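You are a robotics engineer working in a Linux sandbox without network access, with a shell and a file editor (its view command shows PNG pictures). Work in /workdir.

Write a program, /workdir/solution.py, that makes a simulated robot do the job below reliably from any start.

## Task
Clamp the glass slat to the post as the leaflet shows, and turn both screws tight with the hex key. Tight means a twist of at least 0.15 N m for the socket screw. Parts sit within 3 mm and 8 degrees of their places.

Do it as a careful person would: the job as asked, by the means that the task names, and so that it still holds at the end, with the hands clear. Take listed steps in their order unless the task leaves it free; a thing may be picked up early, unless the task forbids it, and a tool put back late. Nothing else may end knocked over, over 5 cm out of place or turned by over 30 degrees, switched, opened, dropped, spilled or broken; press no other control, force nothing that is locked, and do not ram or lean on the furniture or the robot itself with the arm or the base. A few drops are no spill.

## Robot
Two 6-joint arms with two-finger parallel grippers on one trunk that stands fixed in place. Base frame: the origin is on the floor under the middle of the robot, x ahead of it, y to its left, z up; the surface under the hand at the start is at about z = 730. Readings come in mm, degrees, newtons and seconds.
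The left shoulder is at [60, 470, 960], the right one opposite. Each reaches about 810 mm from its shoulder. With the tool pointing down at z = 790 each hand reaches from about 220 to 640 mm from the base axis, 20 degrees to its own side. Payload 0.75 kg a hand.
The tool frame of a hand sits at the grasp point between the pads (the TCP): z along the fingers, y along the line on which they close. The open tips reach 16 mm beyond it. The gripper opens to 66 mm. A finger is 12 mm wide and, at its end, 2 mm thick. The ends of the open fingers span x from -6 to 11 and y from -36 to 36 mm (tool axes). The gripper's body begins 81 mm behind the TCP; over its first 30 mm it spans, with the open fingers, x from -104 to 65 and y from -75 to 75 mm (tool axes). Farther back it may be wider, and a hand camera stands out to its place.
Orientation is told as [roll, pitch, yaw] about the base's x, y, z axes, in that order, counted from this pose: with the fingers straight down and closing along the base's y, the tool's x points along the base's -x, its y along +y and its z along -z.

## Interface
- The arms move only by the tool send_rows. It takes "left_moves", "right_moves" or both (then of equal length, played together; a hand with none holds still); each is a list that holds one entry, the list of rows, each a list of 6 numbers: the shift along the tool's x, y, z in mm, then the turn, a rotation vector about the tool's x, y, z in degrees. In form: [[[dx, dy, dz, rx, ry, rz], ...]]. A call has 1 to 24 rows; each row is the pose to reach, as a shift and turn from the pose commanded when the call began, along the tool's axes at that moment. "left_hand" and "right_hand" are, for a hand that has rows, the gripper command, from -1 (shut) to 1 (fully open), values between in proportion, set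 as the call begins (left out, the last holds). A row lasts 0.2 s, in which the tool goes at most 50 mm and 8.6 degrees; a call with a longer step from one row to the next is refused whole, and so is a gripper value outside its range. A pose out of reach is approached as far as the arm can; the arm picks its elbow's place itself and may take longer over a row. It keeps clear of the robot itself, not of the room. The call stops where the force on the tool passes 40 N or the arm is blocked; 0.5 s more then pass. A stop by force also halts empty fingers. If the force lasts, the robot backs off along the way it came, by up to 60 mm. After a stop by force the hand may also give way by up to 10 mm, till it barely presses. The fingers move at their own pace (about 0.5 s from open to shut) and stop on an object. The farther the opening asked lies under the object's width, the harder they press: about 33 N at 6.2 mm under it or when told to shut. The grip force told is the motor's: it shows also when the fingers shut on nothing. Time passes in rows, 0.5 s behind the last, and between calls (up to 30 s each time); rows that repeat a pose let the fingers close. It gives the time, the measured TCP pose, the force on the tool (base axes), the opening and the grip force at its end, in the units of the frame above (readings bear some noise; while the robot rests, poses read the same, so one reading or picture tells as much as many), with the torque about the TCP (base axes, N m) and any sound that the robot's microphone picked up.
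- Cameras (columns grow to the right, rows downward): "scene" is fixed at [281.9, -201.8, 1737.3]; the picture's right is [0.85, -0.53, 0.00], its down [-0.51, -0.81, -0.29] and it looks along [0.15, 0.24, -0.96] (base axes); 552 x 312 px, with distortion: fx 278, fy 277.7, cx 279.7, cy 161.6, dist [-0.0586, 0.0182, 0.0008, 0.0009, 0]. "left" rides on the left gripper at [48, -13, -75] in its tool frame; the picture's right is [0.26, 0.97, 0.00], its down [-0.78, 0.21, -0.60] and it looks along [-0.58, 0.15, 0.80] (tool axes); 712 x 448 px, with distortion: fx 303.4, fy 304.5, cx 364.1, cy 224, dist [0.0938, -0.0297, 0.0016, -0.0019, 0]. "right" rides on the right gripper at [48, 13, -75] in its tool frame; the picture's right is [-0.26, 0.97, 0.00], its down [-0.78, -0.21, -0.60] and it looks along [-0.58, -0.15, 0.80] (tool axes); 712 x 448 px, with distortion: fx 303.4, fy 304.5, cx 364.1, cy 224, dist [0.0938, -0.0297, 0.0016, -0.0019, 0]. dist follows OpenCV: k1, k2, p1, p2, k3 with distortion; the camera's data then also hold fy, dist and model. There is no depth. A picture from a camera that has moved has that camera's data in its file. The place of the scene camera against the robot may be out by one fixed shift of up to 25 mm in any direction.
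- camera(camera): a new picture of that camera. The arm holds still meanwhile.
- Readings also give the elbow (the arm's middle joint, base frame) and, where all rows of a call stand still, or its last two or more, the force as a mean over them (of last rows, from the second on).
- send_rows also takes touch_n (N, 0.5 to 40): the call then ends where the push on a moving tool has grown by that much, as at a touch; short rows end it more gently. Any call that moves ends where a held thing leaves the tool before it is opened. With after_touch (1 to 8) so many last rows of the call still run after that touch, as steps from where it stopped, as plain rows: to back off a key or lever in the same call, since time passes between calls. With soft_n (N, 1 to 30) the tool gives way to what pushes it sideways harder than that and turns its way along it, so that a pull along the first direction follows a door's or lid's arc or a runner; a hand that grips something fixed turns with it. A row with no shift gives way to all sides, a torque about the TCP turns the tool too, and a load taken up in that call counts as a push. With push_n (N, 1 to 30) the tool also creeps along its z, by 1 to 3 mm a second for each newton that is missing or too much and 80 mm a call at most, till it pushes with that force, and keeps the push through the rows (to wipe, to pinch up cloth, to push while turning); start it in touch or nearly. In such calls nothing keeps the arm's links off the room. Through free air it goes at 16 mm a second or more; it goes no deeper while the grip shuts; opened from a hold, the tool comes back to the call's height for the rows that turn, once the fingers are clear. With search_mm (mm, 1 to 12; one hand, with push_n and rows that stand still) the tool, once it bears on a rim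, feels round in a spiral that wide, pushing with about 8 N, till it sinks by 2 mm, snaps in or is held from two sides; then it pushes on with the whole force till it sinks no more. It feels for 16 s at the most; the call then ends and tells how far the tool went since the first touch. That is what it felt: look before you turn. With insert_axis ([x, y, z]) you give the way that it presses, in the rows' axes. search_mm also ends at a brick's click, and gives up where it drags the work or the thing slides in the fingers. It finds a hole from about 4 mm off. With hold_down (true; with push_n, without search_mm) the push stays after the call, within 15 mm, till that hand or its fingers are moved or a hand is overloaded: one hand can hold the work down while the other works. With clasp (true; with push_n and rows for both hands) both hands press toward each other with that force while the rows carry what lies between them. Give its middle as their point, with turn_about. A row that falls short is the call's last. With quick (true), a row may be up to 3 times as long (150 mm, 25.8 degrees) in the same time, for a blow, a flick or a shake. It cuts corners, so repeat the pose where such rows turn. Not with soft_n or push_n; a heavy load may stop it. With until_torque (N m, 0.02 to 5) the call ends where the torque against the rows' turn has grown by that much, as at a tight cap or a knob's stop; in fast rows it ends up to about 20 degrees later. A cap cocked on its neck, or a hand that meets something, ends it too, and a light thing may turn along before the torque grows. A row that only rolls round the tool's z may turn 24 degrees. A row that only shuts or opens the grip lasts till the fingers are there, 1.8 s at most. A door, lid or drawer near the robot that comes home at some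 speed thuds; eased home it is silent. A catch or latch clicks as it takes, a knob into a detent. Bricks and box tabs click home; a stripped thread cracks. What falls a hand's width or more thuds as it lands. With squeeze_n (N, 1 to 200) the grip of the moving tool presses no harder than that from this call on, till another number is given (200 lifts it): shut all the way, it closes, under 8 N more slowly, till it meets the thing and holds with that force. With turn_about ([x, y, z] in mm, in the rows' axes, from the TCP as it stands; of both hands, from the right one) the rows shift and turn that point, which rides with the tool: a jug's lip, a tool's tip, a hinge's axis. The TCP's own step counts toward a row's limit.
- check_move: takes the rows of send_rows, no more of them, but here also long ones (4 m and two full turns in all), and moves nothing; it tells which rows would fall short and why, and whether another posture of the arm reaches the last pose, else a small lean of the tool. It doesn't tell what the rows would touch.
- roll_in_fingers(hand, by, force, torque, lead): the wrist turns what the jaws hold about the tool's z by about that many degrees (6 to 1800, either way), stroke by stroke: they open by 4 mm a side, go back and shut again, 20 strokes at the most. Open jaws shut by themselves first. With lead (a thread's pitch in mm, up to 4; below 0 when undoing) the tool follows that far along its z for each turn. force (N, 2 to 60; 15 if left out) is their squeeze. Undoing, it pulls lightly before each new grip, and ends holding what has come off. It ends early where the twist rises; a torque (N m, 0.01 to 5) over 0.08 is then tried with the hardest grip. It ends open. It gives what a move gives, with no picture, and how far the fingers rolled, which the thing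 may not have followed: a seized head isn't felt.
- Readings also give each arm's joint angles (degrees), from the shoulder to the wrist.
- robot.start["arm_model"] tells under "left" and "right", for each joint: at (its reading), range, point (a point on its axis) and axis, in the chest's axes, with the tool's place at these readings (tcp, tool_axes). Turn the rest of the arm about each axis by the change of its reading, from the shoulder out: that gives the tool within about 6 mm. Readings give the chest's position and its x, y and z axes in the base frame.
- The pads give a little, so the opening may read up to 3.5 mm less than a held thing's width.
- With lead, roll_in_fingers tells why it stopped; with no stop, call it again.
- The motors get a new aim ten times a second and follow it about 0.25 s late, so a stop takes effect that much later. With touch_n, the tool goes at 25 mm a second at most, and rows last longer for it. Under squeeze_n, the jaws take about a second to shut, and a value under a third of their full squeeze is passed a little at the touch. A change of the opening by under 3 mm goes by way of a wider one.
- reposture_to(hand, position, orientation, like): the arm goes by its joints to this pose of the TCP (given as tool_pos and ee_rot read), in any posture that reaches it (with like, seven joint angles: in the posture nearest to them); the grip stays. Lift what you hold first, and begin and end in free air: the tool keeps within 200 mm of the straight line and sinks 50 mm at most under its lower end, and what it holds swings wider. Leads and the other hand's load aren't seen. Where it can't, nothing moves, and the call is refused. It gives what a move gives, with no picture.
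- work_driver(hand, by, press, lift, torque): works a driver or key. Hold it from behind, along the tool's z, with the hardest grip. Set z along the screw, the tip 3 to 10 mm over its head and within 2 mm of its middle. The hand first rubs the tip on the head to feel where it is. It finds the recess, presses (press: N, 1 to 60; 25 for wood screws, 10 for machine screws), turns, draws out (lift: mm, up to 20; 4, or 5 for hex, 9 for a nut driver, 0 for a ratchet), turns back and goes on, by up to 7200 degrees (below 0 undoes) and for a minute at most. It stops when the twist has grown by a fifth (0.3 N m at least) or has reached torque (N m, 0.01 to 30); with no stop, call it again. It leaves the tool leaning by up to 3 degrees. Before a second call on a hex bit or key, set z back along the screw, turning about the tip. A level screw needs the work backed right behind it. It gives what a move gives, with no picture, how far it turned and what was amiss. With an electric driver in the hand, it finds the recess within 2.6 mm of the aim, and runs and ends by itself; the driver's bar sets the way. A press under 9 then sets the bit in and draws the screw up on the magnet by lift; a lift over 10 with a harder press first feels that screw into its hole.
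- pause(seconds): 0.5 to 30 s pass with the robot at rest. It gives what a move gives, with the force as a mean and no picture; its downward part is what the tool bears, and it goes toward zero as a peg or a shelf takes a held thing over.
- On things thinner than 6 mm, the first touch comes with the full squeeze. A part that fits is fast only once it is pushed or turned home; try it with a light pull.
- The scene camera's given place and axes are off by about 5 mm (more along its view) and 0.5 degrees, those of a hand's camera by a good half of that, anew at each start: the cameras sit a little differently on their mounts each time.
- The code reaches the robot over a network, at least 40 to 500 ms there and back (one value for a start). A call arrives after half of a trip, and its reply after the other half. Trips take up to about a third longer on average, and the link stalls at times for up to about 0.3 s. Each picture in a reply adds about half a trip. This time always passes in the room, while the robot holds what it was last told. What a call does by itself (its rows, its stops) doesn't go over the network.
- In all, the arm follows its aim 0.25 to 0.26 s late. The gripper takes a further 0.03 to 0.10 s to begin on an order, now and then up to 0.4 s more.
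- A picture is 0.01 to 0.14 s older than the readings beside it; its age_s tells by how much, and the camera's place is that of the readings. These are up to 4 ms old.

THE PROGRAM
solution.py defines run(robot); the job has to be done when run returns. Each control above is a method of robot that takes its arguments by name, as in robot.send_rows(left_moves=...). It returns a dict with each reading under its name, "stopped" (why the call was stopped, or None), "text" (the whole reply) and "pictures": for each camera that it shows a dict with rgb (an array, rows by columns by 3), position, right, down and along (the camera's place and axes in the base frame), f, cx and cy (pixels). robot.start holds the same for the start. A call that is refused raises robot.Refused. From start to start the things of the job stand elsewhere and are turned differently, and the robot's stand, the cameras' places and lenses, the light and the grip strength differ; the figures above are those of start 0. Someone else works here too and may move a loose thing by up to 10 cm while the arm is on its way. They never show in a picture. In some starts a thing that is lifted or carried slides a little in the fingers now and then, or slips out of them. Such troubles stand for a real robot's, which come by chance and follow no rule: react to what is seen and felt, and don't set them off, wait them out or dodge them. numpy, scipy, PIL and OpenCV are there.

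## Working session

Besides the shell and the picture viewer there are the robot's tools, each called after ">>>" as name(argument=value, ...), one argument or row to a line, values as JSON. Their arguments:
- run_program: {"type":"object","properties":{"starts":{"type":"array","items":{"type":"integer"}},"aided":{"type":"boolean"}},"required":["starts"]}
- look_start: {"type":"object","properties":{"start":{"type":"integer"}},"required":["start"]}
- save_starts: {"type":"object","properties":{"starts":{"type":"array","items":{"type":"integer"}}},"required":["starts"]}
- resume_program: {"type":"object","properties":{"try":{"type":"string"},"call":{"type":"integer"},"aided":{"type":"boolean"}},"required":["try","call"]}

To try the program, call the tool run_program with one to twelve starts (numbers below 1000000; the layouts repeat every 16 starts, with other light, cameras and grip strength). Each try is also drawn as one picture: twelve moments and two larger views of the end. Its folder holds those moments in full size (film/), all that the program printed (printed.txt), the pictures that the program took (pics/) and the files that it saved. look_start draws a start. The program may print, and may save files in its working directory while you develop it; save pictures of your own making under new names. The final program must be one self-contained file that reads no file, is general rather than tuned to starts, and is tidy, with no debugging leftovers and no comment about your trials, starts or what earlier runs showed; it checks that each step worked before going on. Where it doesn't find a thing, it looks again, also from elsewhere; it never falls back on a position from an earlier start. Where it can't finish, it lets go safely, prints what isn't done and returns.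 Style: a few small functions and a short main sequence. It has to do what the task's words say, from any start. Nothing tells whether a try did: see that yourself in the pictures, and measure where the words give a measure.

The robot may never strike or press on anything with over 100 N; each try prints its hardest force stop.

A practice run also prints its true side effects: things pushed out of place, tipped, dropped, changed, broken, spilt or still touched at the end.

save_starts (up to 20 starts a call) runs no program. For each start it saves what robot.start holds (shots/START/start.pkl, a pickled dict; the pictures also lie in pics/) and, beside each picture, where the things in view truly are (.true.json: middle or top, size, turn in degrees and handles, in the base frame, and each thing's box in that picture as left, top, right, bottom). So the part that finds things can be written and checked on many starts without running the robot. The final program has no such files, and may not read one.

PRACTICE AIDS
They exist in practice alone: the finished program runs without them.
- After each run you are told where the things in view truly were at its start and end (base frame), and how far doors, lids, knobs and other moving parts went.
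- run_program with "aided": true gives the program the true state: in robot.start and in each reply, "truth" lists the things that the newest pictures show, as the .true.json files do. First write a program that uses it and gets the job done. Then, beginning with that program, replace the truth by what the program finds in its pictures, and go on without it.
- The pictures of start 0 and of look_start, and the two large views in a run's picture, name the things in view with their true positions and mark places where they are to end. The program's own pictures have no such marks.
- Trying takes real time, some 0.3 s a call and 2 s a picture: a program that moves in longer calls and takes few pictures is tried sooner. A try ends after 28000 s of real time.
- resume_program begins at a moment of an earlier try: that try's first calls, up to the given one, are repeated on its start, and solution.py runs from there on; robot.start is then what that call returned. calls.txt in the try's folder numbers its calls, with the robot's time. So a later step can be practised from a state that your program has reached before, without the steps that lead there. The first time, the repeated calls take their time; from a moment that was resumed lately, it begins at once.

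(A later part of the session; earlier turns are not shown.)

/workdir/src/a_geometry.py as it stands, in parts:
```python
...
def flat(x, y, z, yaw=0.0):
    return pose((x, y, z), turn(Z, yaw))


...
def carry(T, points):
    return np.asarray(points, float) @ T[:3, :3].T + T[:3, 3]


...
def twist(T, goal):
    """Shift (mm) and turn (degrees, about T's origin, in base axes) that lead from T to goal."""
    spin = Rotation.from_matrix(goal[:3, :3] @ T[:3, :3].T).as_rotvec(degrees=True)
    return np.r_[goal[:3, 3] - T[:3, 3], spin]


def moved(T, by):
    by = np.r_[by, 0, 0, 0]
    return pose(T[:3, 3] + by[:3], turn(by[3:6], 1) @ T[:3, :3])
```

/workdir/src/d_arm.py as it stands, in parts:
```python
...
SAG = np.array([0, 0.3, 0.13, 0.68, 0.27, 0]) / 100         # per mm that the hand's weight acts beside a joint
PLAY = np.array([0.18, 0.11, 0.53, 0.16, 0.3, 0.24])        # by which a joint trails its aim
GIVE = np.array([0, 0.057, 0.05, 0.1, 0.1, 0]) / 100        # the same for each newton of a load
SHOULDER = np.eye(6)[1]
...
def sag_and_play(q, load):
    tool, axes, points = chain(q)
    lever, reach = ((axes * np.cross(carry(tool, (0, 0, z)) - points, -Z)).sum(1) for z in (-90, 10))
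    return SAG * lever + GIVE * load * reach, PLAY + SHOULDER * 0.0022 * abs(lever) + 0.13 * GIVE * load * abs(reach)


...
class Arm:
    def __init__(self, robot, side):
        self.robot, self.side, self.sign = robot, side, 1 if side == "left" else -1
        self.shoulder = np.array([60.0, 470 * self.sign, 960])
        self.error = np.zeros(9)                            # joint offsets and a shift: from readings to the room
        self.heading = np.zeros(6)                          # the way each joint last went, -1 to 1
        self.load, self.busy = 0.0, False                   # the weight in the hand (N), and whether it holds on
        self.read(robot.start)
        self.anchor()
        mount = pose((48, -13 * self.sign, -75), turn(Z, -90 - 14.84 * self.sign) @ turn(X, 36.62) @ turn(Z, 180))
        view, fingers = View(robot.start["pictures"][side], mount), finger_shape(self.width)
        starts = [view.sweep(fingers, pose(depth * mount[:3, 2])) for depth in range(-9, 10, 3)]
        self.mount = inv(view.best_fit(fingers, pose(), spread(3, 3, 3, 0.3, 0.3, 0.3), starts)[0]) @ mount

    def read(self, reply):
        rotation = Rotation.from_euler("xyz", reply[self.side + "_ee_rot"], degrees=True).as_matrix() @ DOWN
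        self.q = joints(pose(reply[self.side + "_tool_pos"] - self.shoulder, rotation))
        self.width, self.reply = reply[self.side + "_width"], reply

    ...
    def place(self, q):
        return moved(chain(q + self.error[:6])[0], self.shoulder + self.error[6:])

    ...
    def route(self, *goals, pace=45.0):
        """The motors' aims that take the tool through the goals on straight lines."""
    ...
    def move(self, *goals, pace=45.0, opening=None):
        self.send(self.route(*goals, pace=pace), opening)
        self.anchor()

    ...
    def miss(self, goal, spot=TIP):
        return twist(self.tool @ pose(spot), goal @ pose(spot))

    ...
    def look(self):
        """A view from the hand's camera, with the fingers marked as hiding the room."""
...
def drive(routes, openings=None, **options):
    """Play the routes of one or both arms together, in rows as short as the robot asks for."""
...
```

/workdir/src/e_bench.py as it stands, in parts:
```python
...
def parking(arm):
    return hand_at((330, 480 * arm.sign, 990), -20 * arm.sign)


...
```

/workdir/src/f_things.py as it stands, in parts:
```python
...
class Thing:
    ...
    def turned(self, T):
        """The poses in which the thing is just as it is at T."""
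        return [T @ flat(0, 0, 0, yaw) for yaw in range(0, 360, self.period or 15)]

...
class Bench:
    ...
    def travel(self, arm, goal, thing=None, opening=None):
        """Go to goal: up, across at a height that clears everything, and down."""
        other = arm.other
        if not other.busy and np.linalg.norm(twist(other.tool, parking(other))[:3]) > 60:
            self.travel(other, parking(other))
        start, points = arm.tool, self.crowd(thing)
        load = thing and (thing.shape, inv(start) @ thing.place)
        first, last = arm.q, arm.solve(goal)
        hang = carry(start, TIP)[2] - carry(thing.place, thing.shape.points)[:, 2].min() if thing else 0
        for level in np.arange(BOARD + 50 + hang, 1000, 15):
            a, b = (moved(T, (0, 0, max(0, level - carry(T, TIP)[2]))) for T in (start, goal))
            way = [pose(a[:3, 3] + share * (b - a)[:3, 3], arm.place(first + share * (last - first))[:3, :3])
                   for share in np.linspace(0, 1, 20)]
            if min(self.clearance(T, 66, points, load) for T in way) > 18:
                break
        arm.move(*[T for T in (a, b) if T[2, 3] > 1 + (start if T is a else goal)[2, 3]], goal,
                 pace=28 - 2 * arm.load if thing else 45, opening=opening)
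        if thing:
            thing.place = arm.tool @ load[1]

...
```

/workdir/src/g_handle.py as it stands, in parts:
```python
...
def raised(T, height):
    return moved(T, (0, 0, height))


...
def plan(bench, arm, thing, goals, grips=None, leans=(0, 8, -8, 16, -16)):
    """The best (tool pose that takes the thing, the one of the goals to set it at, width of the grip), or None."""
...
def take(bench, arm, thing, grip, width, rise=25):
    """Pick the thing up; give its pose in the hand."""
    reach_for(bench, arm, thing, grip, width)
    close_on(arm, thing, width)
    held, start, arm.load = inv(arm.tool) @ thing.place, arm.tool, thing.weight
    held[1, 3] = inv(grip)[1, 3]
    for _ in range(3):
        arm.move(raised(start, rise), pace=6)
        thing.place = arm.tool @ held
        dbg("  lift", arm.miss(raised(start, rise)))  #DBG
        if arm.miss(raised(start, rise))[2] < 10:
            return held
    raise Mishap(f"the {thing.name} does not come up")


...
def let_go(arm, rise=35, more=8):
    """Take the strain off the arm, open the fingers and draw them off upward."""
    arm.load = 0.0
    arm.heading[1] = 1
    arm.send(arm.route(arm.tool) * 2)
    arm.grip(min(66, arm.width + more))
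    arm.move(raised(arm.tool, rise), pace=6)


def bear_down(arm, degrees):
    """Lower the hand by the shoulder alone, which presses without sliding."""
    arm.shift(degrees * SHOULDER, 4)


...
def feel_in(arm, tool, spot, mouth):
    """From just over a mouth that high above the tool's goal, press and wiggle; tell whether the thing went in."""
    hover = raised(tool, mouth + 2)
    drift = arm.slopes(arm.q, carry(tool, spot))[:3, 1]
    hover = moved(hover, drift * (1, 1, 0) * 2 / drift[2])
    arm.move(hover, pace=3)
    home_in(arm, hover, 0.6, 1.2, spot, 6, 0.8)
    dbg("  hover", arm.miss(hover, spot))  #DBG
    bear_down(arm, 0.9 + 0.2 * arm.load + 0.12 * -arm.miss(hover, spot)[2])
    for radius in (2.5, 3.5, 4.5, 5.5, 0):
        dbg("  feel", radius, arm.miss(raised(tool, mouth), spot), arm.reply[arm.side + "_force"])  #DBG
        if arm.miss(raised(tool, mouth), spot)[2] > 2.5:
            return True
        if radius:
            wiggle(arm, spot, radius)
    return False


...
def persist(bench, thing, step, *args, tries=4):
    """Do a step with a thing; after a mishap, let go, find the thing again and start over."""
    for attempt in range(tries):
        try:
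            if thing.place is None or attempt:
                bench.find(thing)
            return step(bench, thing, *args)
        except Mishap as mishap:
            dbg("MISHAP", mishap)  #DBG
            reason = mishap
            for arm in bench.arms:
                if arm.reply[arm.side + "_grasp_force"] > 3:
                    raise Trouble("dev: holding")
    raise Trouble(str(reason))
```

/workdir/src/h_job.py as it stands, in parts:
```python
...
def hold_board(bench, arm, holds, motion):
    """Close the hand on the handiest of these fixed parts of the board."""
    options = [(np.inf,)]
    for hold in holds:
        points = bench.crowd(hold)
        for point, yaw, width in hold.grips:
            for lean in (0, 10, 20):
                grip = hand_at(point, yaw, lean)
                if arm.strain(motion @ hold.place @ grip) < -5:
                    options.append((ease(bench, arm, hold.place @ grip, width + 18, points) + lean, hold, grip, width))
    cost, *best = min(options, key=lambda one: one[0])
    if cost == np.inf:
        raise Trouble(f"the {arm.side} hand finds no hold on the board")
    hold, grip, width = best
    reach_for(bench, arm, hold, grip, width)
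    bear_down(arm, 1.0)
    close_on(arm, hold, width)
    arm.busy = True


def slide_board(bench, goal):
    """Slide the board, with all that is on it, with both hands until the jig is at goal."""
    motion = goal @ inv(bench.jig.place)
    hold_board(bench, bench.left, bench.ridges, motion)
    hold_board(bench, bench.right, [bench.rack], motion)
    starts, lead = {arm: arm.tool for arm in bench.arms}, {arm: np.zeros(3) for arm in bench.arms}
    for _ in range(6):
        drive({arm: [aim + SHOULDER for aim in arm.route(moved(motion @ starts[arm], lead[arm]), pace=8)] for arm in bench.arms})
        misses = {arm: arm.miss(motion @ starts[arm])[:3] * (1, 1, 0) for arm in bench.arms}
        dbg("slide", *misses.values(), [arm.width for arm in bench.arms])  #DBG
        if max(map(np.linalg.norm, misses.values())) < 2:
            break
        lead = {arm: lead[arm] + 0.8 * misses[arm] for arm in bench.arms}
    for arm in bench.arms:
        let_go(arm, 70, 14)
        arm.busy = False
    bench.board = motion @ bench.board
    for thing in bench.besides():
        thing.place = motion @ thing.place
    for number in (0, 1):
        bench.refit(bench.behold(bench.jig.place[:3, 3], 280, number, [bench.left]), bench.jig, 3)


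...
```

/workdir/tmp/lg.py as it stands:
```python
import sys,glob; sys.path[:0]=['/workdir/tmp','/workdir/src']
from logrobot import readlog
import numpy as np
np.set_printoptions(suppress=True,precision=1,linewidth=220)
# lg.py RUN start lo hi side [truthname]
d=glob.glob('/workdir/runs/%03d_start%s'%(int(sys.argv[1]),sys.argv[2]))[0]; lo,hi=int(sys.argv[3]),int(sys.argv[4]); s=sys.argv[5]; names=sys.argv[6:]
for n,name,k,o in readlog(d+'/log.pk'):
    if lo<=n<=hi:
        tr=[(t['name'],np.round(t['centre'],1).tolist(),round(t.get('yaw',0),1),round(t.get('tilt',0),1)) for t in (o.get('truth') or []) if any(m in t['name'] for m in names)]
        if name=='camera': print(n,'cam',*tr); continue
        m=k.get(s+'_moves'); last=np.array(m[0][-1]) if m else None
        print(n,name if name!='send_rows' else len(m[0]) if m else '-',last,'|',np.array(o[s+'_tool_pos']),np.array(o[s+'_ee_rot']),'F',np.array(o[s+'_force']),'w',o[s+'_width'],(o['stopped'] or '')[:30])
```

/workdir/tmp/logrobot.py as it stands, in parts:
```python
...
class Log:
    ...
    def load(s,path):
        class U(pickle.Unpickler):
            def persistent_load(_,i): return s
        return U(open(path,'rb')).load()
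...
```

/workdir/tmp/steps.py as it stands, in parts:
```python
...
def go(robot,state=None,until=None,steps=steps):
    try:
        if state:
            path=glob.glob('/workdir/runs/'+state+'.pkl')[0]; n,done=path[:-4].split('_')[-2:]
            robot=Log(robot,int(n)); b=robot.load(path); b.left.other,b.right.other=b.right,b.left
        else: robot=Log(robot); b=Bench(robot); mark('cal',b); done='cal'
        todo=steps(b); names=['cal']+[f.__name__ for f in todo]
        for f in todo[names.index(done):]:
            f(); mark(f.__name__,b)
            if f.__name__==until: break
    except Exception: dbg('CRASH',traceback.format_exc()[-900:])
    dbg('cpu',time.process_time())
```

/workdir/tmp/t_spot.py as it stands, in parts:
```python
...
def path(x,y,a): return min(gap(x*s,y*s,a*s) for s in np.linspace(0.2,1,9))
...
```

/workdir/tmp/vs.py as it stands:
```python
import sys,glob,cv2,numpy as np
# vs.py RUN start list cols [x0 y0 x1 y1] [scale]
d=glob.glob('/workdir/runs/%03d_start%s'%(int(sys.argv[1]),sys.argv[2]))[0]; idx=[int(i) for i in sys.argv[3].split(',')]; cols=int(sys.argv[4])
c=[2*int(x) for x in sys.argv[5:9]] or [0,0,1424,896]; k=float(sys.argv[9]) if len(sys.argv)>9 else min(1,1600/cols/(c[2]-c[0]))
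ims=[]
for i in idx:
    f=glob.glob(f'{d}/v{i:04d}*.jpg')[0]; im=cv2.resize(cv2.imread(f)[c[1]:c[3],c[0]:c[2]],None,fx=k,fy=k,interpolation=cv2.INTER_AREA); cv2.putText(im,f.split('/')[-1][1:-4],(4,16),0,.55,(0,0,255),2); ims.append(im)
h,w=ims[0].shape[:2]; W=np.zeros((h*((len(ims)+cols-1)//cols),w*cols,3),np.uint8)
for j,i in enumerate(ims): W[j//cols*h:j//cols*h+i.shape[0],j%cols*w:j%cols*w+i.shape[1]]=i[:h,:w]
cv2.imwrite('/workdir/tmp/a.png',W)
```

>>> resume_program(
  try="021_start0",
  call=91,
  aided=true,
)

```text
start 0: the program ran to its end; ended at 203 s after 19 calls; force stops 1, the hardest at 40 N; side effects: glass board is still touched; picture: runs/022_start0/film.png
truly, at the start (base frame, mm): clamp post middle [352.0, 10.0, 762.0], turned -90.0 degrees; glass slat middle [408.0, 225.0, 758.0], turned 0.0 degrees; safety pin middle [373.0, -194.0, 754.0], turned 137.0 degrees; rubber pad middle [338.0, 325.0, 753.0], turned -90.0 degrees; clamp cover middle [495.0, 374.0, 751.0], turned 139.0 degrees; safety pin middle [298.0, -214.0, 754.0], turned 16.0 degrees; rubber pad middle [408.0, 325.0, 753.0], turned -90.0 degrees; clamp cover middle [405.0, 393.0, 751.0], turned -45.0 degrees; socket screw middle [412.0, -358.0, 759.0], turned 58.0 degrees; socket screw middle [420.0, -183.0, 759.0], turned -8.0 degrees; hex key middle [523.0, -240.0, 796.0], turned -90.0 degrees; cream job board middle [463.0, 10.0, 758.0], turned -90.0 degrees; clamping jig middle [533.0, 10.0, 759.0], turned -90.0 degrees
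truly, at the end (base frame, mm): clamp post middle [351.0, 17.0, 762.0], turned -90.0 degrees; glass slat middle [407.0, 232.0, 758.0], turned 0.0 degrees; safety pin middle [373.0, -187.0, 754.0], turned 138.0 degrees; rubber pad middle [336.0, 332.0, 753.0], turned -90.0 degrees; clamp cover middle [493.0, 381.0, 751.0], turned 140.0 degrees; rubber pad middle [406.0, 332.0, 753.0], turned -90.0 degrees; clamp cover middle [403.0, 400.0, 751.0], turned -45.0 degrees; hex key middle [524.0, -233.0, 796.0], turned -91.0 degrees; clamping jig middle [532.0, 18.0, 759.0], turned -90.0 degrees; cream job board middle [462.0, 17.0, 758.0], turned -90.0 degrees; cloth middle [552.0, -561.0, 741.0]
```

```bash
cd /workdir; cat runs/022_start0/dbg.txt | cut -c1-300; python tmp/lg.py 22 0 108 111 left;  python tmp/lg.py 22 0 101 115 right
```

```text
[91] station [502. 345. 742.]
[93] refit ridge 0.69 [ 4.   0.3 -0.1 -0.  -0.  -0. ]
[95] refit ridge 0.67 [-0.11 -0.11 -0.08 -0.03 -0.03 -0.23]
[97] reach ridge [ 0.61 -0.6  -0.54  0.18  0.24  0.01]
[100]   width 7.9 8
[102] refit rack 0.82 [ 0.11  0.44 -0.19 -0.02  0.03  0.05]
[104] refit rack 0.81 [-0.2  -0.4   0.06  0.09  0.02 -0.06]
[106] reach rack [-0.08  0.85 -1.18 -0.11  0.06  0.28]
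[109]   width 27.7 28
[110]   ! send_rows stopped in row 4 (right hand): the force on the tool passed its limit at 40 N (the readings are from after the stop); the commanded pose is now the measured one | left joints allow a turn about the tool's z of: [100.0, -250.0] right joints allow a turn about the tool's z of: [230
[110] CRASH Traceback (most recent call last):
  File "/workdir/tmp/steps.py", line 27, in go
    f(); mark(f.__name__,b)
    ~^^
  File "/workdir/tmp/steps.py", line 7, in slid
    def slid(): goal=station(b); dbg('station',goal[:3,3]); slide_board(b,goal)
                                                            ~~~~~~~~~~~^^^^^^^^
  File "/workdir/src/h_job.py", line 42, in slide_board
    drive({arm: [aim + SHOULDER for aim in arm.route(moved(motion @ starts[arm], lead[arm]), pace=8)] for arm in bench.arms})
    ~~~~~^^^^^^^^^^^^^^^^^^^^^^^^^^^^^^^^^^^^^^^^^^^^^^^^^^^^^^^^^^^^^^^^^^^^^^^^^^^^^^^^^^^^^^^^^^^^^^^^^^^^^^^^^^^^^^^^^^^^
  File "/workdir/src/d_arm.py", line 189, in drive
    raise Mishap(stop)
d_arm.Mishap: stopped in row 4 (right hand): the force on the tool passed its limit at 40 N (the readings are from after the stop); the commanded pose is now the measured one

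[110] cpu 1.48
108 - None | [558.3 322.6 758.1] [  1.9  -1.7 -90.7] F [ 0.2  0.6 14.8] w 7.4 
109 - None | [558.3 322.6 758.1] [  2.   -1.7 -90.7] F [-0.8  0.4 14.4] w 7.4 
110 24 [191.   -8.2 -25.9  -2.9   1.    0.1] | [557.1 330.1 758.8] [  2.3  -2.2 -90.4] F [-10.8   5.9  -1.1] w 7.4 stopped in row 4 (right hand):
101 16 [-77.8 186.1 200.8  -1.5   0.3 -70.8] | [ 340.4 -286.1  811.6] [ 1.1 -0.1 91.4] F [-5.6 -2.6  2.3] w 46.1 
102 cam
103 5 [ 3.4  8.1 37.9 -0.7  1.3  0.5] | [ 335.9 -284.6  778.9] [ 1.3  0.7 91.3] F [0.7 0.6 3.3] w 46.1 
104 cam
105 3 [ 1.3 -3.6  3.4  0.4 -0.2  0.3] | [ 338.  -285.3  774.5] [ 0.8  1.  90.9] F [0.3 0.7 3.5] w 46.1 
106 4 [ 0.2 -0.1 15.  -0.2 -0.2 -0.1] | [ 338.7 -285.8  760.6] [ 0.9  0.3 90.9] F [1.8 1.6 3.4] w 46.1 
107 4 [ 1.9  2.9  5.8 -0.8  0.5  0. ] | [ 338.1 -286.8  758.2] [ 1.   0.5 90.8] F [ 1.3  1.3 15.3] w 46.1 
108 3 [0. 0. 0. 0. 0. 0.] | [ 338.9 -287.2  758.1] [ 1.   0.6 91.2] F [-0.7 -1.8 12.3] w 27.9 
109 3 [0. 0. 0. 0. 0. 0.] | [ 338.9 -287.2  758.1] [ 1.   0.6 91.2] F [-1.  -1.6 13.2] w 27.7 
110 24 [-193.5    9.7   -3.     0.6    0.3    0. ] | [ 339.5 -280.   758.3] [ 1.7  2.2 91.1] F [3.5 8.9 3. ] w 27.7 stopped in row 4 (right hand):
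```

```bash
cd /workdir; python - <<'E'
p='src/d_arm.py'; s=open(p).read()
s=s.replace('''GIVE = np.array([0, 0.057, 0.05, 0.1, 0.1, 0]) / 100        # the same for each newton of a load''',
'''GIVE = np.array([0.04, 0.057, 0.05, 0.1, 0.1, 0]) / 100     # the same for each newton of a load''')
s=s.replace('''    lever, reach = ((axes * np.cross(carry(tool, (0, 0, z)) - points, -Z)).sum(1) for z in (-90, 10))
    return SAG * lever + GIVE * load * reach, PLAY + SHOULDER * 0.0022 * abs(lever) + 0.13 * GIVE * load * abs(reach)''',
'''    lever, torque = ((axes * np.cross(carry(tool, (0, 0, z)) - points, -force)).sum(1) for z, force in ((-90, Z), (10, load)))
    return SAG * lever + GIVE * torque, PLAY + SHOULDER * 0.0022 * abs(lever) + 0.13 * GIVE * abs(torque)''')
s=s.replace('''self.load, self.busy = 0.0, False                   # the weight in the hand (N), and whether it holds on''',
'''self.load, self.busy = 0 * Z, False                 # the force that the hand exerts (N); whether it holds on''')
open(p,'w').write(s)
p='src/f_things.py'; s=open(p).read()
s=s.replace("pace=28 - 2 * arm.load if thing","pace=28 - 2 * arm.load[2] if thing")
open(p,'w').write(s)
p='src/g_handle.py'; s=open(p).read()
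s=s.replace("arm.tool, thing.weight\n","arm.tool, thing.weight * Z\n").replace("    arm.load = 0.0\n","    arm.load = 0 * Z\n").replace("0.2 * arm.load +","0.2 * arm.load[2] +")
open(p,'w').write(s)
p='src/h_job.py'; s=open(p).read()
a=s.index("    starts, lead = "); b=s.index("    for arm in bench.arms:\n        let_go")
s=s[:a]+'''    ends, drag = {arm: motion @ arm.tool for arm in bench.arms}, 12
    for _ in range(10):
        misses = {arm: arm.miss(ends[arm])[:3] * (1, 1, 0) for arm in bench.arms}
        left = max(map(np.linalg.norm, misses.values()))
        dbg("slide", drag, *misses.values(), [arm.width for arm in bench.arms], [arm.reply[arm.side + "_force"] for arm in bench.arms])  #DBG
        if left < 2:
            break
        for arm in bench.arms:
            arm.load = drag * misses[arm] / left - 3 * Z
        goals = {arm: moved(ends[arm], misses[arm] * (min(1, 150 / left) - 1)) for arm in bench.arms}
        try:
            drive({arm: arm.route(goals[arm], pace=8) * 1 for arm in bench.arms})
            drag += 0.6 * np.mean([arm.miss(goals[arm])[:3] @ misses[arm] / left for arm in bench.arms])
        except Mishap:
            drag *= 0.8
'''+s[b:]
s=s.replace("bear_down(arm, 1.0)","bear_down(arm, 0.5)")
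open(p,'w').write(s)
E
sed -i 's/b.left.other,b.right.other=b.right,b.left/b.left.other,b.right.other=b.right,b.left; b.left.load=b.left.load*Z; b.right.load=b.right.load*Z/' tmp/steps.py; grep -n "load" src/*.py | grep -v "^src/d_arm"
```

```text
src/f_things.py:77:    def clearance(self, tool, opening, points, load=None):
src/f_things.py:78:        """How far the hand, and a load (shape, pose in the hand), stay from the points and from the board."""
src/f_things.py:85:        if load:
src/f_things.py:86:            shape, held = load
src/f_things.py:97:        load = thing and (thing.shape, inv(start) @ thing.place)
src/f_things.py:104:            if min(self.clearance(T, 66, points, load) for T in way) > 18:
src/f_things.py:107:                 pace=28 - 2 * arm.load[2] if thing else 45, opening=opening)
src/f_things.py:109:            thing.place = arm.tool @ load[1]
src/g_handle.py:67:    held, start, arm.load = inv(arm.tool) @ thing.place, arm.tool, thing.weight * Z
src/g_handle.py:94:    arm.load = 0 * Z
src/g_handle.py:122:    bear_down(arm, 0.9 + 0.2 * arm.load[2] + 0.12 * -arm.miss(hover, spot)[2])
src/h_job.py:48:            arm.load = drag * misses[arm] / left - 3 * Z
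```

>>> resume_program(
  try="021_start0",
  call=91,
  aided=true,
)

```text
start 0: the program ran to its end; ended at 230 s after 35 calls; force stops 0; side effects: none; picture: runs/023_start0/film.png
truly, at the start (base frame, mm): clamp post middle [352.0, 10.0, 762.0], turned -90.0 degrees; glass slat middle [408.0, 225.0, 758.0], turned 0.0 degrees; safety pin middle [373.0, -194.0, 754.0], turned 137.0 degrees; rubber pad middle [338.0, 325.0, 753.0], turned -90.0 degrees; clamp cover middle [495.0, 374.0, 751.0], turned 139.0 degrees; safety pin middle [298.0, -214.0, 754.0], turned 16.0 degrees; rubber pad middle [408.0, 325.0, 753.0], turned -90.0 degrees; clamp cover middle [405.0, 393.0, 751.0], turned -45.0 degrees; socket screw middle [412.0, -358.0, 759.0], turned 58.0 degrees; socket screw middle [420.0, -183.0, 759.0], turned -8.0 degrees; hex key middle [523.0, -240.0, 796.0], turned -90.0 degrees; cream job board middle [463.0, 10.0, 758.0], turned -90.0 degrees; clamping jig middle [533.0, 10.0, 759.0], turned -90.0 degrees
truly, at the end (base frame, mm): clamp post middle [326.0, 341.0, 762.0], turned -90.0 degrees; glass slat middle [383.0, 556.0, 758.0], turned 0.0 degrees; safety pin middle [346.0, 137.0, 754.0], turned 137.0 degrees; rubber pad middle [313.0, 656.0, 753.0], turned -90.0 degrees; clamp cover middle [471.0, 704.0, 751.0], turned 139.0 degrees; rubber pad middle [383.0, 656.0, 753.0], turned -90.0 degrees; clamp cover middle [381.0, 723.0, 751.0], turned -45.0 degrees; socket screw middle [385.0, -27.0, 759.0], turned 58.0 degrees; hex key middle [496.0, 92.0, 796.0], turned -90.0 degrees; clamping jig middle [507.0, 340.0, 759.0], turned -90.0 degrees; cream job board middle [437.0, 340.0, 758.0], turned -90.0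 degrees
```

```bash
cd /workdir; tail -n +8 runs/023_start0/dbg.txt | cut -c1-300
```

```text
[109] reach rack [-0.03  1.03  1.17  0.23 -0.31  0.12]
[112]   width 27.9 28
[112] slide 12 [-26.94 330.49   0.  ] [-31.8  332.21   0.  ] [7.9, 27.9] [[1.3, 0.8, 8.5], [2.6, 2.1, 12.9]]
[113] slide 6.59 [ -9.92 171.98   0.  ] [-18.45 175.    -0.  ] [7.9, 28.0] [[11.7, -8.5, -0.2], [-7.1, -22.2, 2.5]]
[114] slide 9.16 [-1.31 28.49  0.  ] [-6.96 30.94  0.  ] [7.9, 28.0] [[-5.2, -13.1, 8.2], [-8.1, -29.2, 12.1]]
[115] slide 9.82 [0.62 0.4  0.  ] [-1.39  1.61  0.  ] [7.9, 28.0] [[-5.2, -14.6, 6.2], [-4.9, -29.0, 9.5]]
[116] slide 10.6 [0.6  0.78 0.  ] [-1.44  1.75  0.  ] [7.9, 28.0] [[-11.2, -6.2, 6.8], [1.6, -26.0, 12.3]]
[117] slide 11.4 [0.73 0.67 0.  ] [-1.32  1.81  0.  ] [7.9, 28.0] [[-7.7, -7.2, 0.9], [7.8, -15.3, 13.7]]
[118] slide 12.13 [0.47 0.6  0.  ] [-1.44  1.58  0.  ] [7.9, 28.0] [[-2.2, -4.2, 4.4], [4.2, -23.5, 11.3]]
[119] slide 12.83 [0.47 0.5  0.  ] [-1.41  1.51  0.  ] [7.9, 28.0] [[-6.6, -7.2, 2.1], [2.0, -31.3, 12.3]]
[120] slide 13.45 [0.47 0.5  0.  ] [-1.21  1.41  0.  ] [7.9, 28.0] [[-3.3, -4.8, -2.7], [1.2, -31.4, 13.7]]
[126] CRASH ile "/workdir/src/f_things.py", line 95, in travel
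    self.travel(other, parking(other))
    ~~~~~~~~~~~^^^^^^^^^^^^^^^^^^^^^^^
  [Previous line repeated 984 more times]
  File "/workdir/src/f_things.py", line 94, in travel
    if not other.busy and np.linalg.norm(twist(other.tool, parking(other))[:3]) > 60:
                                               ^^^^^^^^^^
  File "/workdir/src/d_arm.py", line 90, in tool
    return self.place(self.q)
           ~~~~~~~~~~^^^^^^^^
  File "/workdir/src/d_arm.py", line 83, in place
    return moved(chain(q + self.error[:6])[0], self.shoulder + self.error[6:])
                 ~~~~~^^^^^^^^^^^^^^^^^^^^
  File "/workdir/src/d_arm.py", line 29, in chain
    tool = pose(wrist + HAND * hand[:, 0], hand @ turn(X, q[5]) @ turn(Y, 90))
  File "/workdir/src/a_geometry.py", line 19, in pose
    T = np.eye(4)
RecursionError: maximum recursion depth exceeded

[126] cpu 2.46
```

```bash
cd /workdir; python - <<'E'
p='src/f_things.py'; s=open(p).read()
s=s.replace('''        """Go to goal: up, across at a height that clears everything, and down."""
        other = arm.other
        if not other.busy and np.linalg.norm(twist(other.tool, parking(other))[:3]) > 60:
            self.travel(other, parking(other))
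''','''        """Go to goal, with the other hand out of the way."""
        if not arm.other.busy:
            self.park(arm.other)
        self.hop(arm, goal, thing, opening)

    def park(self, arm):
        if np.linalg.norm(arm.miss(parking(arm))[:3]) > 60:
            self.hop(arm, parking(arm))

    def hop(self, arm, goal, thing=None, opening=None):
        """Go up, across at a height that clears everything, and down to goal."""
''')
open(p,'w').write(s)
p='src/h_job.py'; s=open(p).read()
s=s.replace("if left < 2:","if left < 2.5:")
open(p,'w').write(s)
E
```

```text
(no output)
```

>>> resume_program(
  try="021_start0",
  call=91,
  aided=true,
)

```text
start 0: the program ran to its end; ended at 278 s after 66 calls; force stops 0; side effects: glass post is still touched; picture: runs/024_start0/film.png
truly, at the start (base frame, mm): clamp post middle [352.0, 10.0, 762.0], turned -90.0 degrees; glass slat middle [408.0, 225.0, 758.0], turned 0.0 degrees; safety pin middle [373.0, -194.0, 754.0], turned 137.0 degrees; rubber pad middle [338.0, 325.0, 753.0], turned -90.0 degrees; clamp cover middle [495.0, 374.0, 751.0], turned 139.0 degrees; safety pin middle [298.0, -214.0, 754.0], turned 16.0 degrees; rubber pad middle [408.0, 325.0, 753.0], turned -90.0 degrees; clamp cover middle [405.0, 393.0, 751.0], turned -45.0 degrees; socket screw middle [412.0, -358.0, 759.0], turned 58.0 degrees; socket screw middle [420.0, -183.0, 759.0], turned -8.0 degrees; hex key middle [523.0, -240.0, 796.0], turned -90.0 degrees; cream job board middle [463.0, 10.0, 758.0], turned -90.0 degrees; clamping jig middle [533.0, 10.0, 759.0], turned -90.0 degrees
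truly, at the end (base frame, mm): clamp post middle [527.0, 346.0, 785.0], turned -90.0 degrees; glass slat middle [383.0, 557.0, 758.0], turned 0.0 degrees; rubber pad middle [314.0, 658.0, 753.0], turned -90.0 degrees; rubber pad middle [384.0, 658.0, 753.0], turned -90.0 degrees; clamping jig middle [635.0, 341.0, 759.0], turned -90.0 degrees; cream job board middle [436.0, 342.0, 758.0], turned -90.0 degrees; hex key middle [495.0, 93.0, 796.0], turned -91.0 degrees; cloth middle [552.0, -561.0, 741.0]
```

```bash
cd /workdir; tail -n +10 runs/024_start0/dbg.txt | cut -c1-300; ls runs/024_start0/*.pkl
```

```text
[112] slide 12 [-26.94 330.48   0.  ] [-31.8  332.21   0.  ] [7.8, 27.9] [[-5.6, 0.7, 9.7], [2.3, 2.1, 12.4]]
[113] slide 5.78 [-10.68 170.6   -0.  ] [-18.21 173.62  -0.  ] [7.8, 27.9] [[11.0, -10.1, 0.2], [-5.6, -20.4, -0.8]]
[114] slide 8.17 [-1.83 26.5   0.  ] [-7.94 29.42  0.  ] [7.8, 27.9] [[3.8, -9.7, 8.7], [-8.1, -30.9, 12.6]]
[115] slide 8.76 [ 0.22 -0.33  0.  ] [-2.48  1.66  0.  ] [7.8, 27.9] [[-4.9, -12.9, 6.3], [-6.4, -30.6, 8.9]]
[116] slide 9.69 [0.41 0.09 0.  ] [-2.39  1.98  0.  ] [7.8, 27.9] [[8.2, 2.8, 1.5], [14.3, -2.5, 16.6]]
[117] slide 10.62 [0.41 0.19 0.  ] [-2.36  1.94  0.  ] [7.8, 27.9] [[9.8, 1.4, -3.8], [9.1, -12.6, 17.3]]
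[118] slide 11.53 [0.39 0.21 0.  ] [-2.26  1.94  0.  ] [7.8, 27.9] [[11.7, 2.7, -1.6], [10.1, -15.6, 9.7]]
[119] slide 12.45 [0.58 0.2  0.  ] [-2.16  2.01 -0.  ] [7.8, 27.9] [[-3.3, -4.4, -3.1], [12.1, -11.6, 7.2]]
[120] slide 13.33 [0.58 0.2  0.  ] [-2.06  1.91 -0.  ] [7.8, 27.9] [[0.1, -1.1, 0.1], [14.6, -12.3, 4.2]]
[121] slide 14.17 [0.58 0.21 0.  ] [-1.98  1.78  0.  ] [7.8, 27.9] [[-4.7, -4.2, 2.1], [12.9, -13.1, 1.4]]
[131] refit jig 0.8 [-0.98 -0.26  0.07 -0.06  0.1   0.06]
[133] refit jig 0.73 [-0.    1.02 -0.47  0.1  -0.08  0.03]
[133] MARK slid
[135] refit post 0.63 [-0.78 -0.19  1.31 -0.07 -0.11 -1.  ]
[137] refit post 0.7 [-1.08  0.16 -0.94 -0.11 -0.08  0.47]
[139] reach post [ 0.71  0.87 -0.54 -0.17 -0.12 -0.28]
[141]   width 39.8 40
[142]   lift [-7.61  2.78 -6.75  0.42  1.33  0.19]
[144] hold post 0.33 39.8 [ 4.31  1.57  1.49  2.09  2.5  -0.22]
[144] refit jig 0.0 [-0.57 -0.    0.43  0.01  0.04  0.03]
[151]   hover [-3.13  0.19 -6.35  0.09  0.81  0.27]
[152]   feel 2.5 [-1.04 -1.73  0.85 -0.52 -0.18  0.6 ] [0.3, -1.4, 34.0]
[153]   feel 3.5 [-0.22 -2.7   5.34 -0.83 -0.68  0.91] [3.1, -4.1, 33.6]
[155]   home [-4.9  -2.85 -5.9   0.44  1.29  0.02] [-5.5, -1.1, 19.3]
[157] hold post 0.59 39.5 [0.5  0.54 3.97 0.16 1.3  0.19]
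[157] refit jig 0.0 [ 1.35 -0.02 -0.27  0.02  0.02  0.83]
[157] MISHAP the jig is not where it was
[157] CRASH  "/workdir/src/g_handle.py", line 182, in persist
    return step(bench, thing, *args)
  File "/workdir/src/h_job.py", line 77, in fit_part
    seat(bench, arm, thing, held, width, base, where, mouth)
    ~~~~^^^^^^^^^^^^^^^^^^^^^^^^^^^^^^^^^^^^^^^^^^^^^^^^^^^^
  File "/workdir/src/g_handle.py", line 151, in seat
    raise Mishap(f"the {base.name} is not where it was")
d_arm.Mishap: the jig is not where it was

During handling of the above exception, another exception occurred:

Traceback (most recent call last):
  File "/workdir/tmp/steps.py", line 27, in go
    f(); mark(f.__name__,b)
    ~^^
  File "/workdir/tmp/steps.py", line 8, in post
    def post(): persist(b,b.post,fit_part,b.jig,flat(45,0,18),11)
                ~~~~~~~^^^^^^^^^^^^^^^^^^^^^^^^^^^^^^^^^^^^^^^^^^
  File "/workdir/src/g_handle.py", line 188, in persist
    raise Trouble("dev: holding")
d_arm.Trouble: dev: holding

[157] cpu 4.06
runs/024_start0/state_0133_slid.pkl
```

View /workdir/runs/024_start0/film.png

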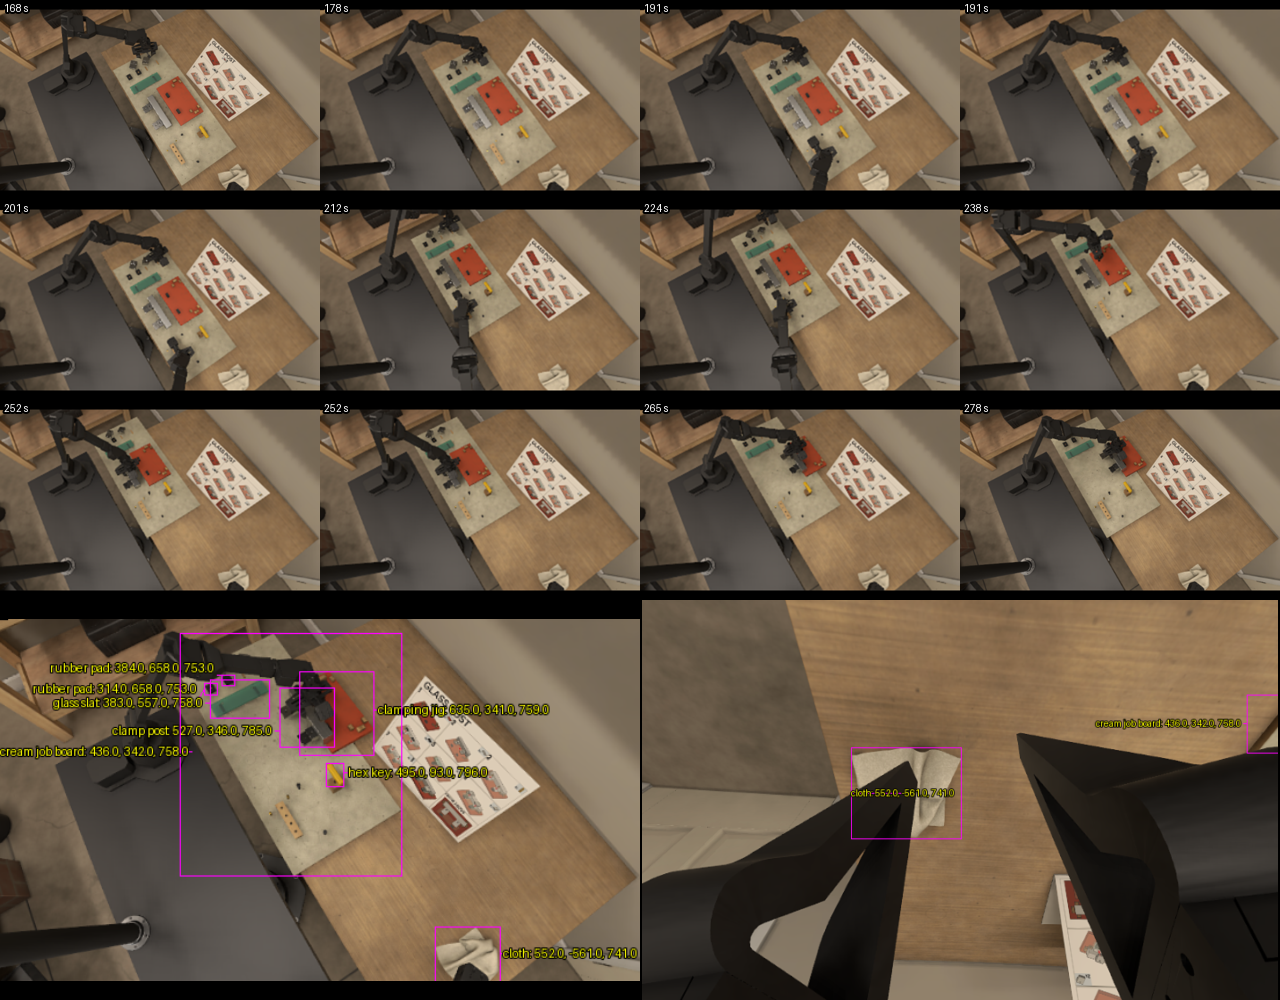

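```bash
cd /workdir; python tmp/lg.py 24 0 138 157 left post jig; python tmp/vs.py 24 0 137,144,157 2
```

```text
138 3 [-0.3 -0.5  2.5 -0.1 -0.2 -1. ] | [353.1 338.3 799.7] [  0.7  -1.6 -91. ] F [-1.1  1.3  1.8] w 58.3 
139 7 [ 1.2 -0.8 29.  -0.2  0.3 -0.4] | [353.5 337.2 771.4] [  1.   -1.5 -90.6] F [ 1.8 -0.1  2.4] w 58.3 
140 3 [0. 0. 0. 0. 0. 0.] | [352.6 337.7 769.8] [  1.   -1.4 -90.6] F [ 3.3 -1.8  5.4] w 40.1 
141 3 [0. 0. 0. 0. 0. 0.] | [352.6 337.8 769.8] [  1.   -1.5 -90.6] F [ 3.1 -1.2  6.5] w 39.8 
142 5 [ -8.8  17.5 -46.6  -3.8  -1.8   0.1] | [359.6 334.8 801.9] [  2.3  -2.  -90.9] F [ -0.3   0.7 -11.6] w 39.8 
143 17 [ 12.5 185.3  10.9   1.9   1.6   0.3] | [545.5 336.6 813.3] [  0.9  -1.4 -91.1] F [-5.7 -0.8 -3. ] w 39.8 
144 cam ('clamp post', [516.0, 342.0, 784.0], -90.0, 2) ('clamping jig', [623.0, 341.0, 759.0], -90.0, 0)
145 5 [-0.3 13.1  6.4 -1.7 -0.4 -0.3] | [556.  336.3 809.7] [  2.   -1.7 -90.7] F [-18.9   2.7   6.8] w 39.8 
146 3 [  3.  -10.2  11.4   1.7   0.4   0.1] | [556.6 336.2 809.1] [  2.6  -2.  -90.7] F [-1.4 -3.9 17.3] w 39.9 
147 3 [ 1.5 -5.4  6.2  1.3  0.5  0.2] | [556.6 336.2 809. ] [  2.7  -2.  -90.7] F [ 1.5 -4.2 19.2] w 39.8 
148 3 [ 1.3 -5.1  6.1  1.3  0.4  0.1] | [556.5 336.2 808.9] [  2.7  -1.9 -90.7] F [-3.1 -2.  18.4] w 39.8 
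149 3 [ 1.4 -4.1  6.1  1.1  0.3  0.1] | [556.4 336.3 808.7] [  2.7  -1.9 -90.7] F [ 6.3 -4.9 22.8] w 39.9 
150 3 [ 1.2 -4.   5.9  1.1  0.3  0.1] | [555.8 336.6 808.4] [  2.6  -1.8 -90.9] F [-0.3 -4.1 23. ] w 39.9 
151 3 [ 1.  -3.5  5.7  1.   0.2 -0.1] | [554.6 337.5 807.9] [  2.2  -1.6 -91.1] F [-3.  -2.9 25.3] w 39.8 
152 4 [ 2.4 -8.8 26.6  3.   0.7 -0. ] | [552.2 339.3 798.5] [  1.2  -1.  -91.4] F [ 0.3 -1.4 34. ] w 40.1 
153 12 [0. 0. 0. 0. 0. 0.] | [551.6 340.1 793.9] [  0.7  -0.7 -91.7] F [ 3.1 -4.1 33.6] w 39.6 
154 4 [ -4.8  24.8 -44.1  -8.5  -2.6  -0.8] | [555.1 341.  794.6] [  2.5  -1.9 -91. ] F [ 0.2 -1.9 17.3] w 39.6 
155 4 [ 0.7 -2.2  5.9  0.7  0.2 -0. ] | [555.5 341.1 794.5] [  2.7  -1.9 -90.8] F [-5.5 -1.1 19.3] w 39.5 
156 4 [ -5.   14.9 -48.   -3.6  -0.9   0.2] | [556.1 342.9 800.3] [  2.1  -1.7 -90.4] F [-3.1  0.6 -9.9] w 39.5 
157 cam ('clamp post', [527.0, 346.0, 785.0], -90.0, 1) ('clamping jig', [635.0, 341.0, 759.0], -90.0, 0)
```

View /workdir/tmp/a.png

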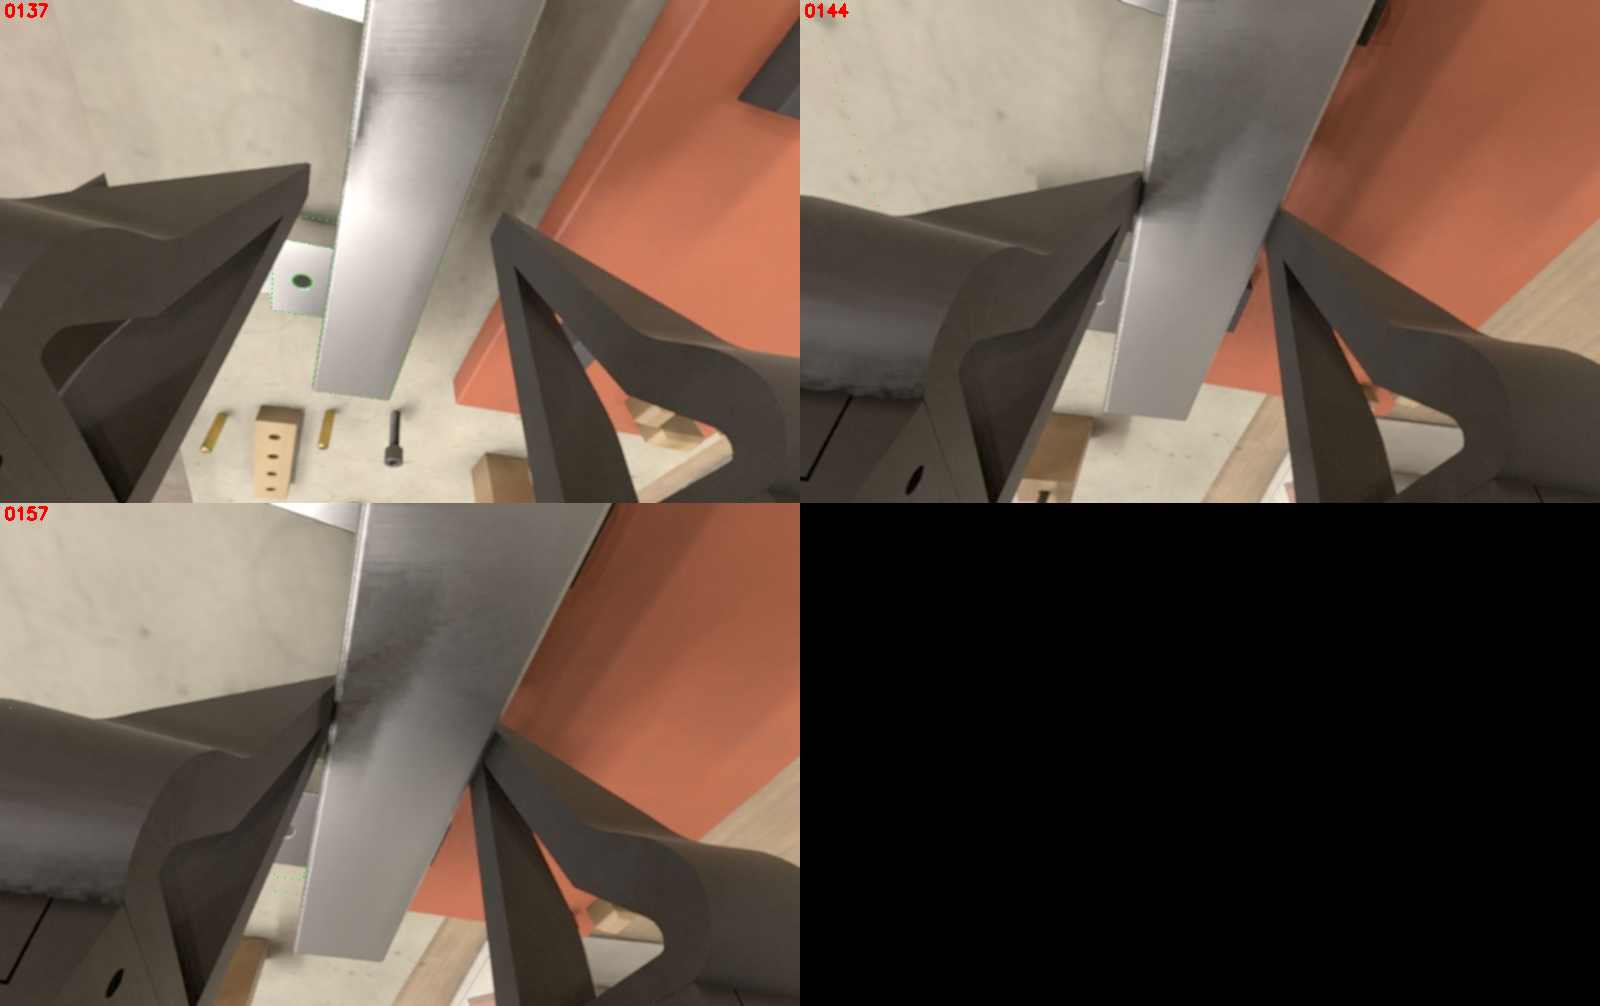

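```bash
cd /workdir; sed -i "s/'w',o\[s+'_width'\],/'w',o[s+'_width'],o[s+'_grasp_force'],/" tmp/lg.py; python tmp/lg.py 24 0 139 146 left post; python tmp/lg.py 24 0 98 101 left;  grep -n "" runs/024_start0/calls.txt | sed -n '139,146p'; ls runs/024_start0/film; cat runs/024_start0/printed.txt | tail
```

```text
139 7 [ 1.2 -0.8 29.  -0.2  0.3 -0.4] | [353.5 337.2 771.4] [  1.   -1.5 -90.6] F [ 1.8 -0.1  2.4] w 58.3 0.1 
140 3 [0. 0. 0. 0. 0. 0.] | [352.6 337.7 769.8] [  1.   -1.4 -90.6] F [ 3.3 -1.8  5.4] w 40.1 10.2 
141 3 [0. 0. 0. 0. 0. 0.] | [352.6 337.8 769.8] [  1.   -1.5 -90.6] F [ 3.1 -1.2  6.5] w 39.8 32.5 
142 5 [ -8.8  17.5 -46.6  -3.8  -1.8   0.1] | [359.6 334.8 801.9] [  2.3  -2.  -90.9] F [ -0.3   0.7 -11.6] w 39.8 33.0 
143 17 [ 12.5 185.3  10.9   1.9   1.6   0.3] | [545.5 336.6 813.3] [  0.9  -1.4 -91.1] F [-5.7 -0.8 -3. ] w 39.8 32.5 
144 cam ('clamp post', [516.0, 342.0, 784.0], -90.0, 2)
145 5 [-0.3 13.1  6.4 -1.7 -0.4 -0.3] | [556.  336.3 809.7] [  2.   -1.7 -90.7] F [-18.9   2.7   6.8] w 39.8 33.0 
146 3 [  3.  -10.2  11.4   1.7   0.4   0.1] | [556.6 336.2 809.1] [  2.6  -2.  -90.7] F [-1.4 -3.9 17.3] w 39.9 32.5 
98 3 [ -4.8  11.5 -19.3  -2.6  -0.7   0.2] | [556.7 320.9 765.3] [  1.   -1.8 -91.3] F [ 2.5  0.5 -2.2] w 25.8 0.0 
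99 2 [ 5.2 -4.3 23.2  0.7  0.7 -0.3] | [559.9 320.  760.5] [  2.3  -1.9 -91.4] F [ 0.4 -0.6  1.6] w 25.8 0.1 
100 3 [ 3.1 -2.3  2.3  0.8  0.2 -0.5] | [559.4 322.6 758.4] [  2.   -1.7 -91.2] F [-2.3 -0.7  3.9] w 25.9 0.1 
101 4 [ 0.6 -1.9  4.5  0.5  0.1 -0. ] | [559.4 322.6 758.2] [  1.8  -1.7 -90.9] F [-7.2  1.6  7.3] w 25.8 0.0 
139:139 249.5 s send_rows
140:140 252.1 s send_rows
141:141 253.3 s send_rows
142:142 255.4 s send_rows
143:143 259.4 s send_rows
144:144 259.6 s camera
145:145 261.8 s send_rows
146:146 263.0 s send_rows
00_168s.png
01_178s.png
02_191s.png
03_191s.png
04_201s.png
05_212s.png
06_224s.png
07_238s.png
08_252s.png
09_252s.png
10_265s.png
11_278s.png
```

```bash
cd /workdir; cat > solution.py <<'E'
import sys; sys.path[:0]=['/workdir/tmp']
from steps import *
def st(b):
    def slid(): pass
    def exp():
        arm=b.left; thing=b.post; where=flat(45,0,18)
        thing.place,grip,goal,width=plan(b,arm,thing,thing.turned(b.jig.place@where))
        held=take(b,arm,thing,grip,width); arm.look()
        arm.move(raised(arm.tool,60),pace=14); arm.look()
        for k in range(3):
            arm.move(moved(arm.tool,(65,0,0)),pace=14); arm.look()
        b.robot.pause(seconds=10); arm.look()
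    return [slid,exp]
def run(robot): go(robot,'024_start0/state_0133_slid',steps=st)
E
```

```text
(no output)
```

>>> resume_program(
  try="024_start0",
  call=133,
  aided=true,
)

```text
start 0: the program ran to its end; ended at 243 s after 2 calls; force stops 1, the hardest at 40 N; side effects: none; picture: runs/025_start0/film.png
truly, at the start (base frame, mm): clamp post middle [352.0, 10.0, 762.0], turned -90.0 degrees; glass slat middle [408.0, 225.0, 758.0], turned 0.0 degrees; safety pin middle [373.0, -194.0, 754.0], turned 137.0 degrees; rubber pad middle [338.0, 325.0, 753.0], turned -90.0 degrees; clamp cover middle [495.0, 374.0, 751.0], turned 139.0 degrees; safety pin middle [298.0, -214.0, 754.0], turned 16.0 degrees; rubber pad middle [408.0, 325.0, 753.0], turned -90.0 degrees; clamp cover middle [405.0, 393.0, 751.0], turned -45.0 degrees; socket screw middle [412.0, -358.0, 759.0], turned 58.0 degrees; socket screw middle [420.0, -183.0, 759.0], turned -8.0 degrees; hex key middle [523.0, -240.0, 796.0], turned -90.0 degrees; cream job board middle [463.0, 10.0, 758.0], turned -90.0 degrees; clamping jig middle [533.0, 10.0, 759.0], turned -90.0 degrees
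truly, at the end (base frame, mm): clamp post middle [328.0, 316.0, 762.0], turned -90.0 degrees; glass slat middle [384.0, 531.0, 758.0], turned 0.0 degrees; safety pin middle [349.0, 112.0, 754.0], turned 137.0 degrees; clamp cover middle [471.0, 679.0, 751.0], turned 139.0 degrees; safety pin middle [274.0, 92.0, 754.0], turned 16.0 degrees; rubber pad middle [384.0, 631.0, 753.0], turned -90.0 degrees; clamp cover middle [381.0, 699.0, 751.0], turned -45.0 degrees; socket screw middle [388.0, -52.0, 759.0], turned 58.0 degrees; socket screw middle [396.0, 123.0, 759.0], turned -8.0 degrees; cream job board middle [439.0, 316.0, 758.0], turned -90.0 degrees; clamping jig middle [509.0, 316.0, 759.0], turned -90.0 degrees; hex key middle [499.0, 66.0, 796.0], turned -90.0 degrees; cloth middle [552.0, -561.0, 741.0]
```

```bash
cd /workdir; python tmp/lg.py 25 0 139 160 left post
```

```text
(no output)
```

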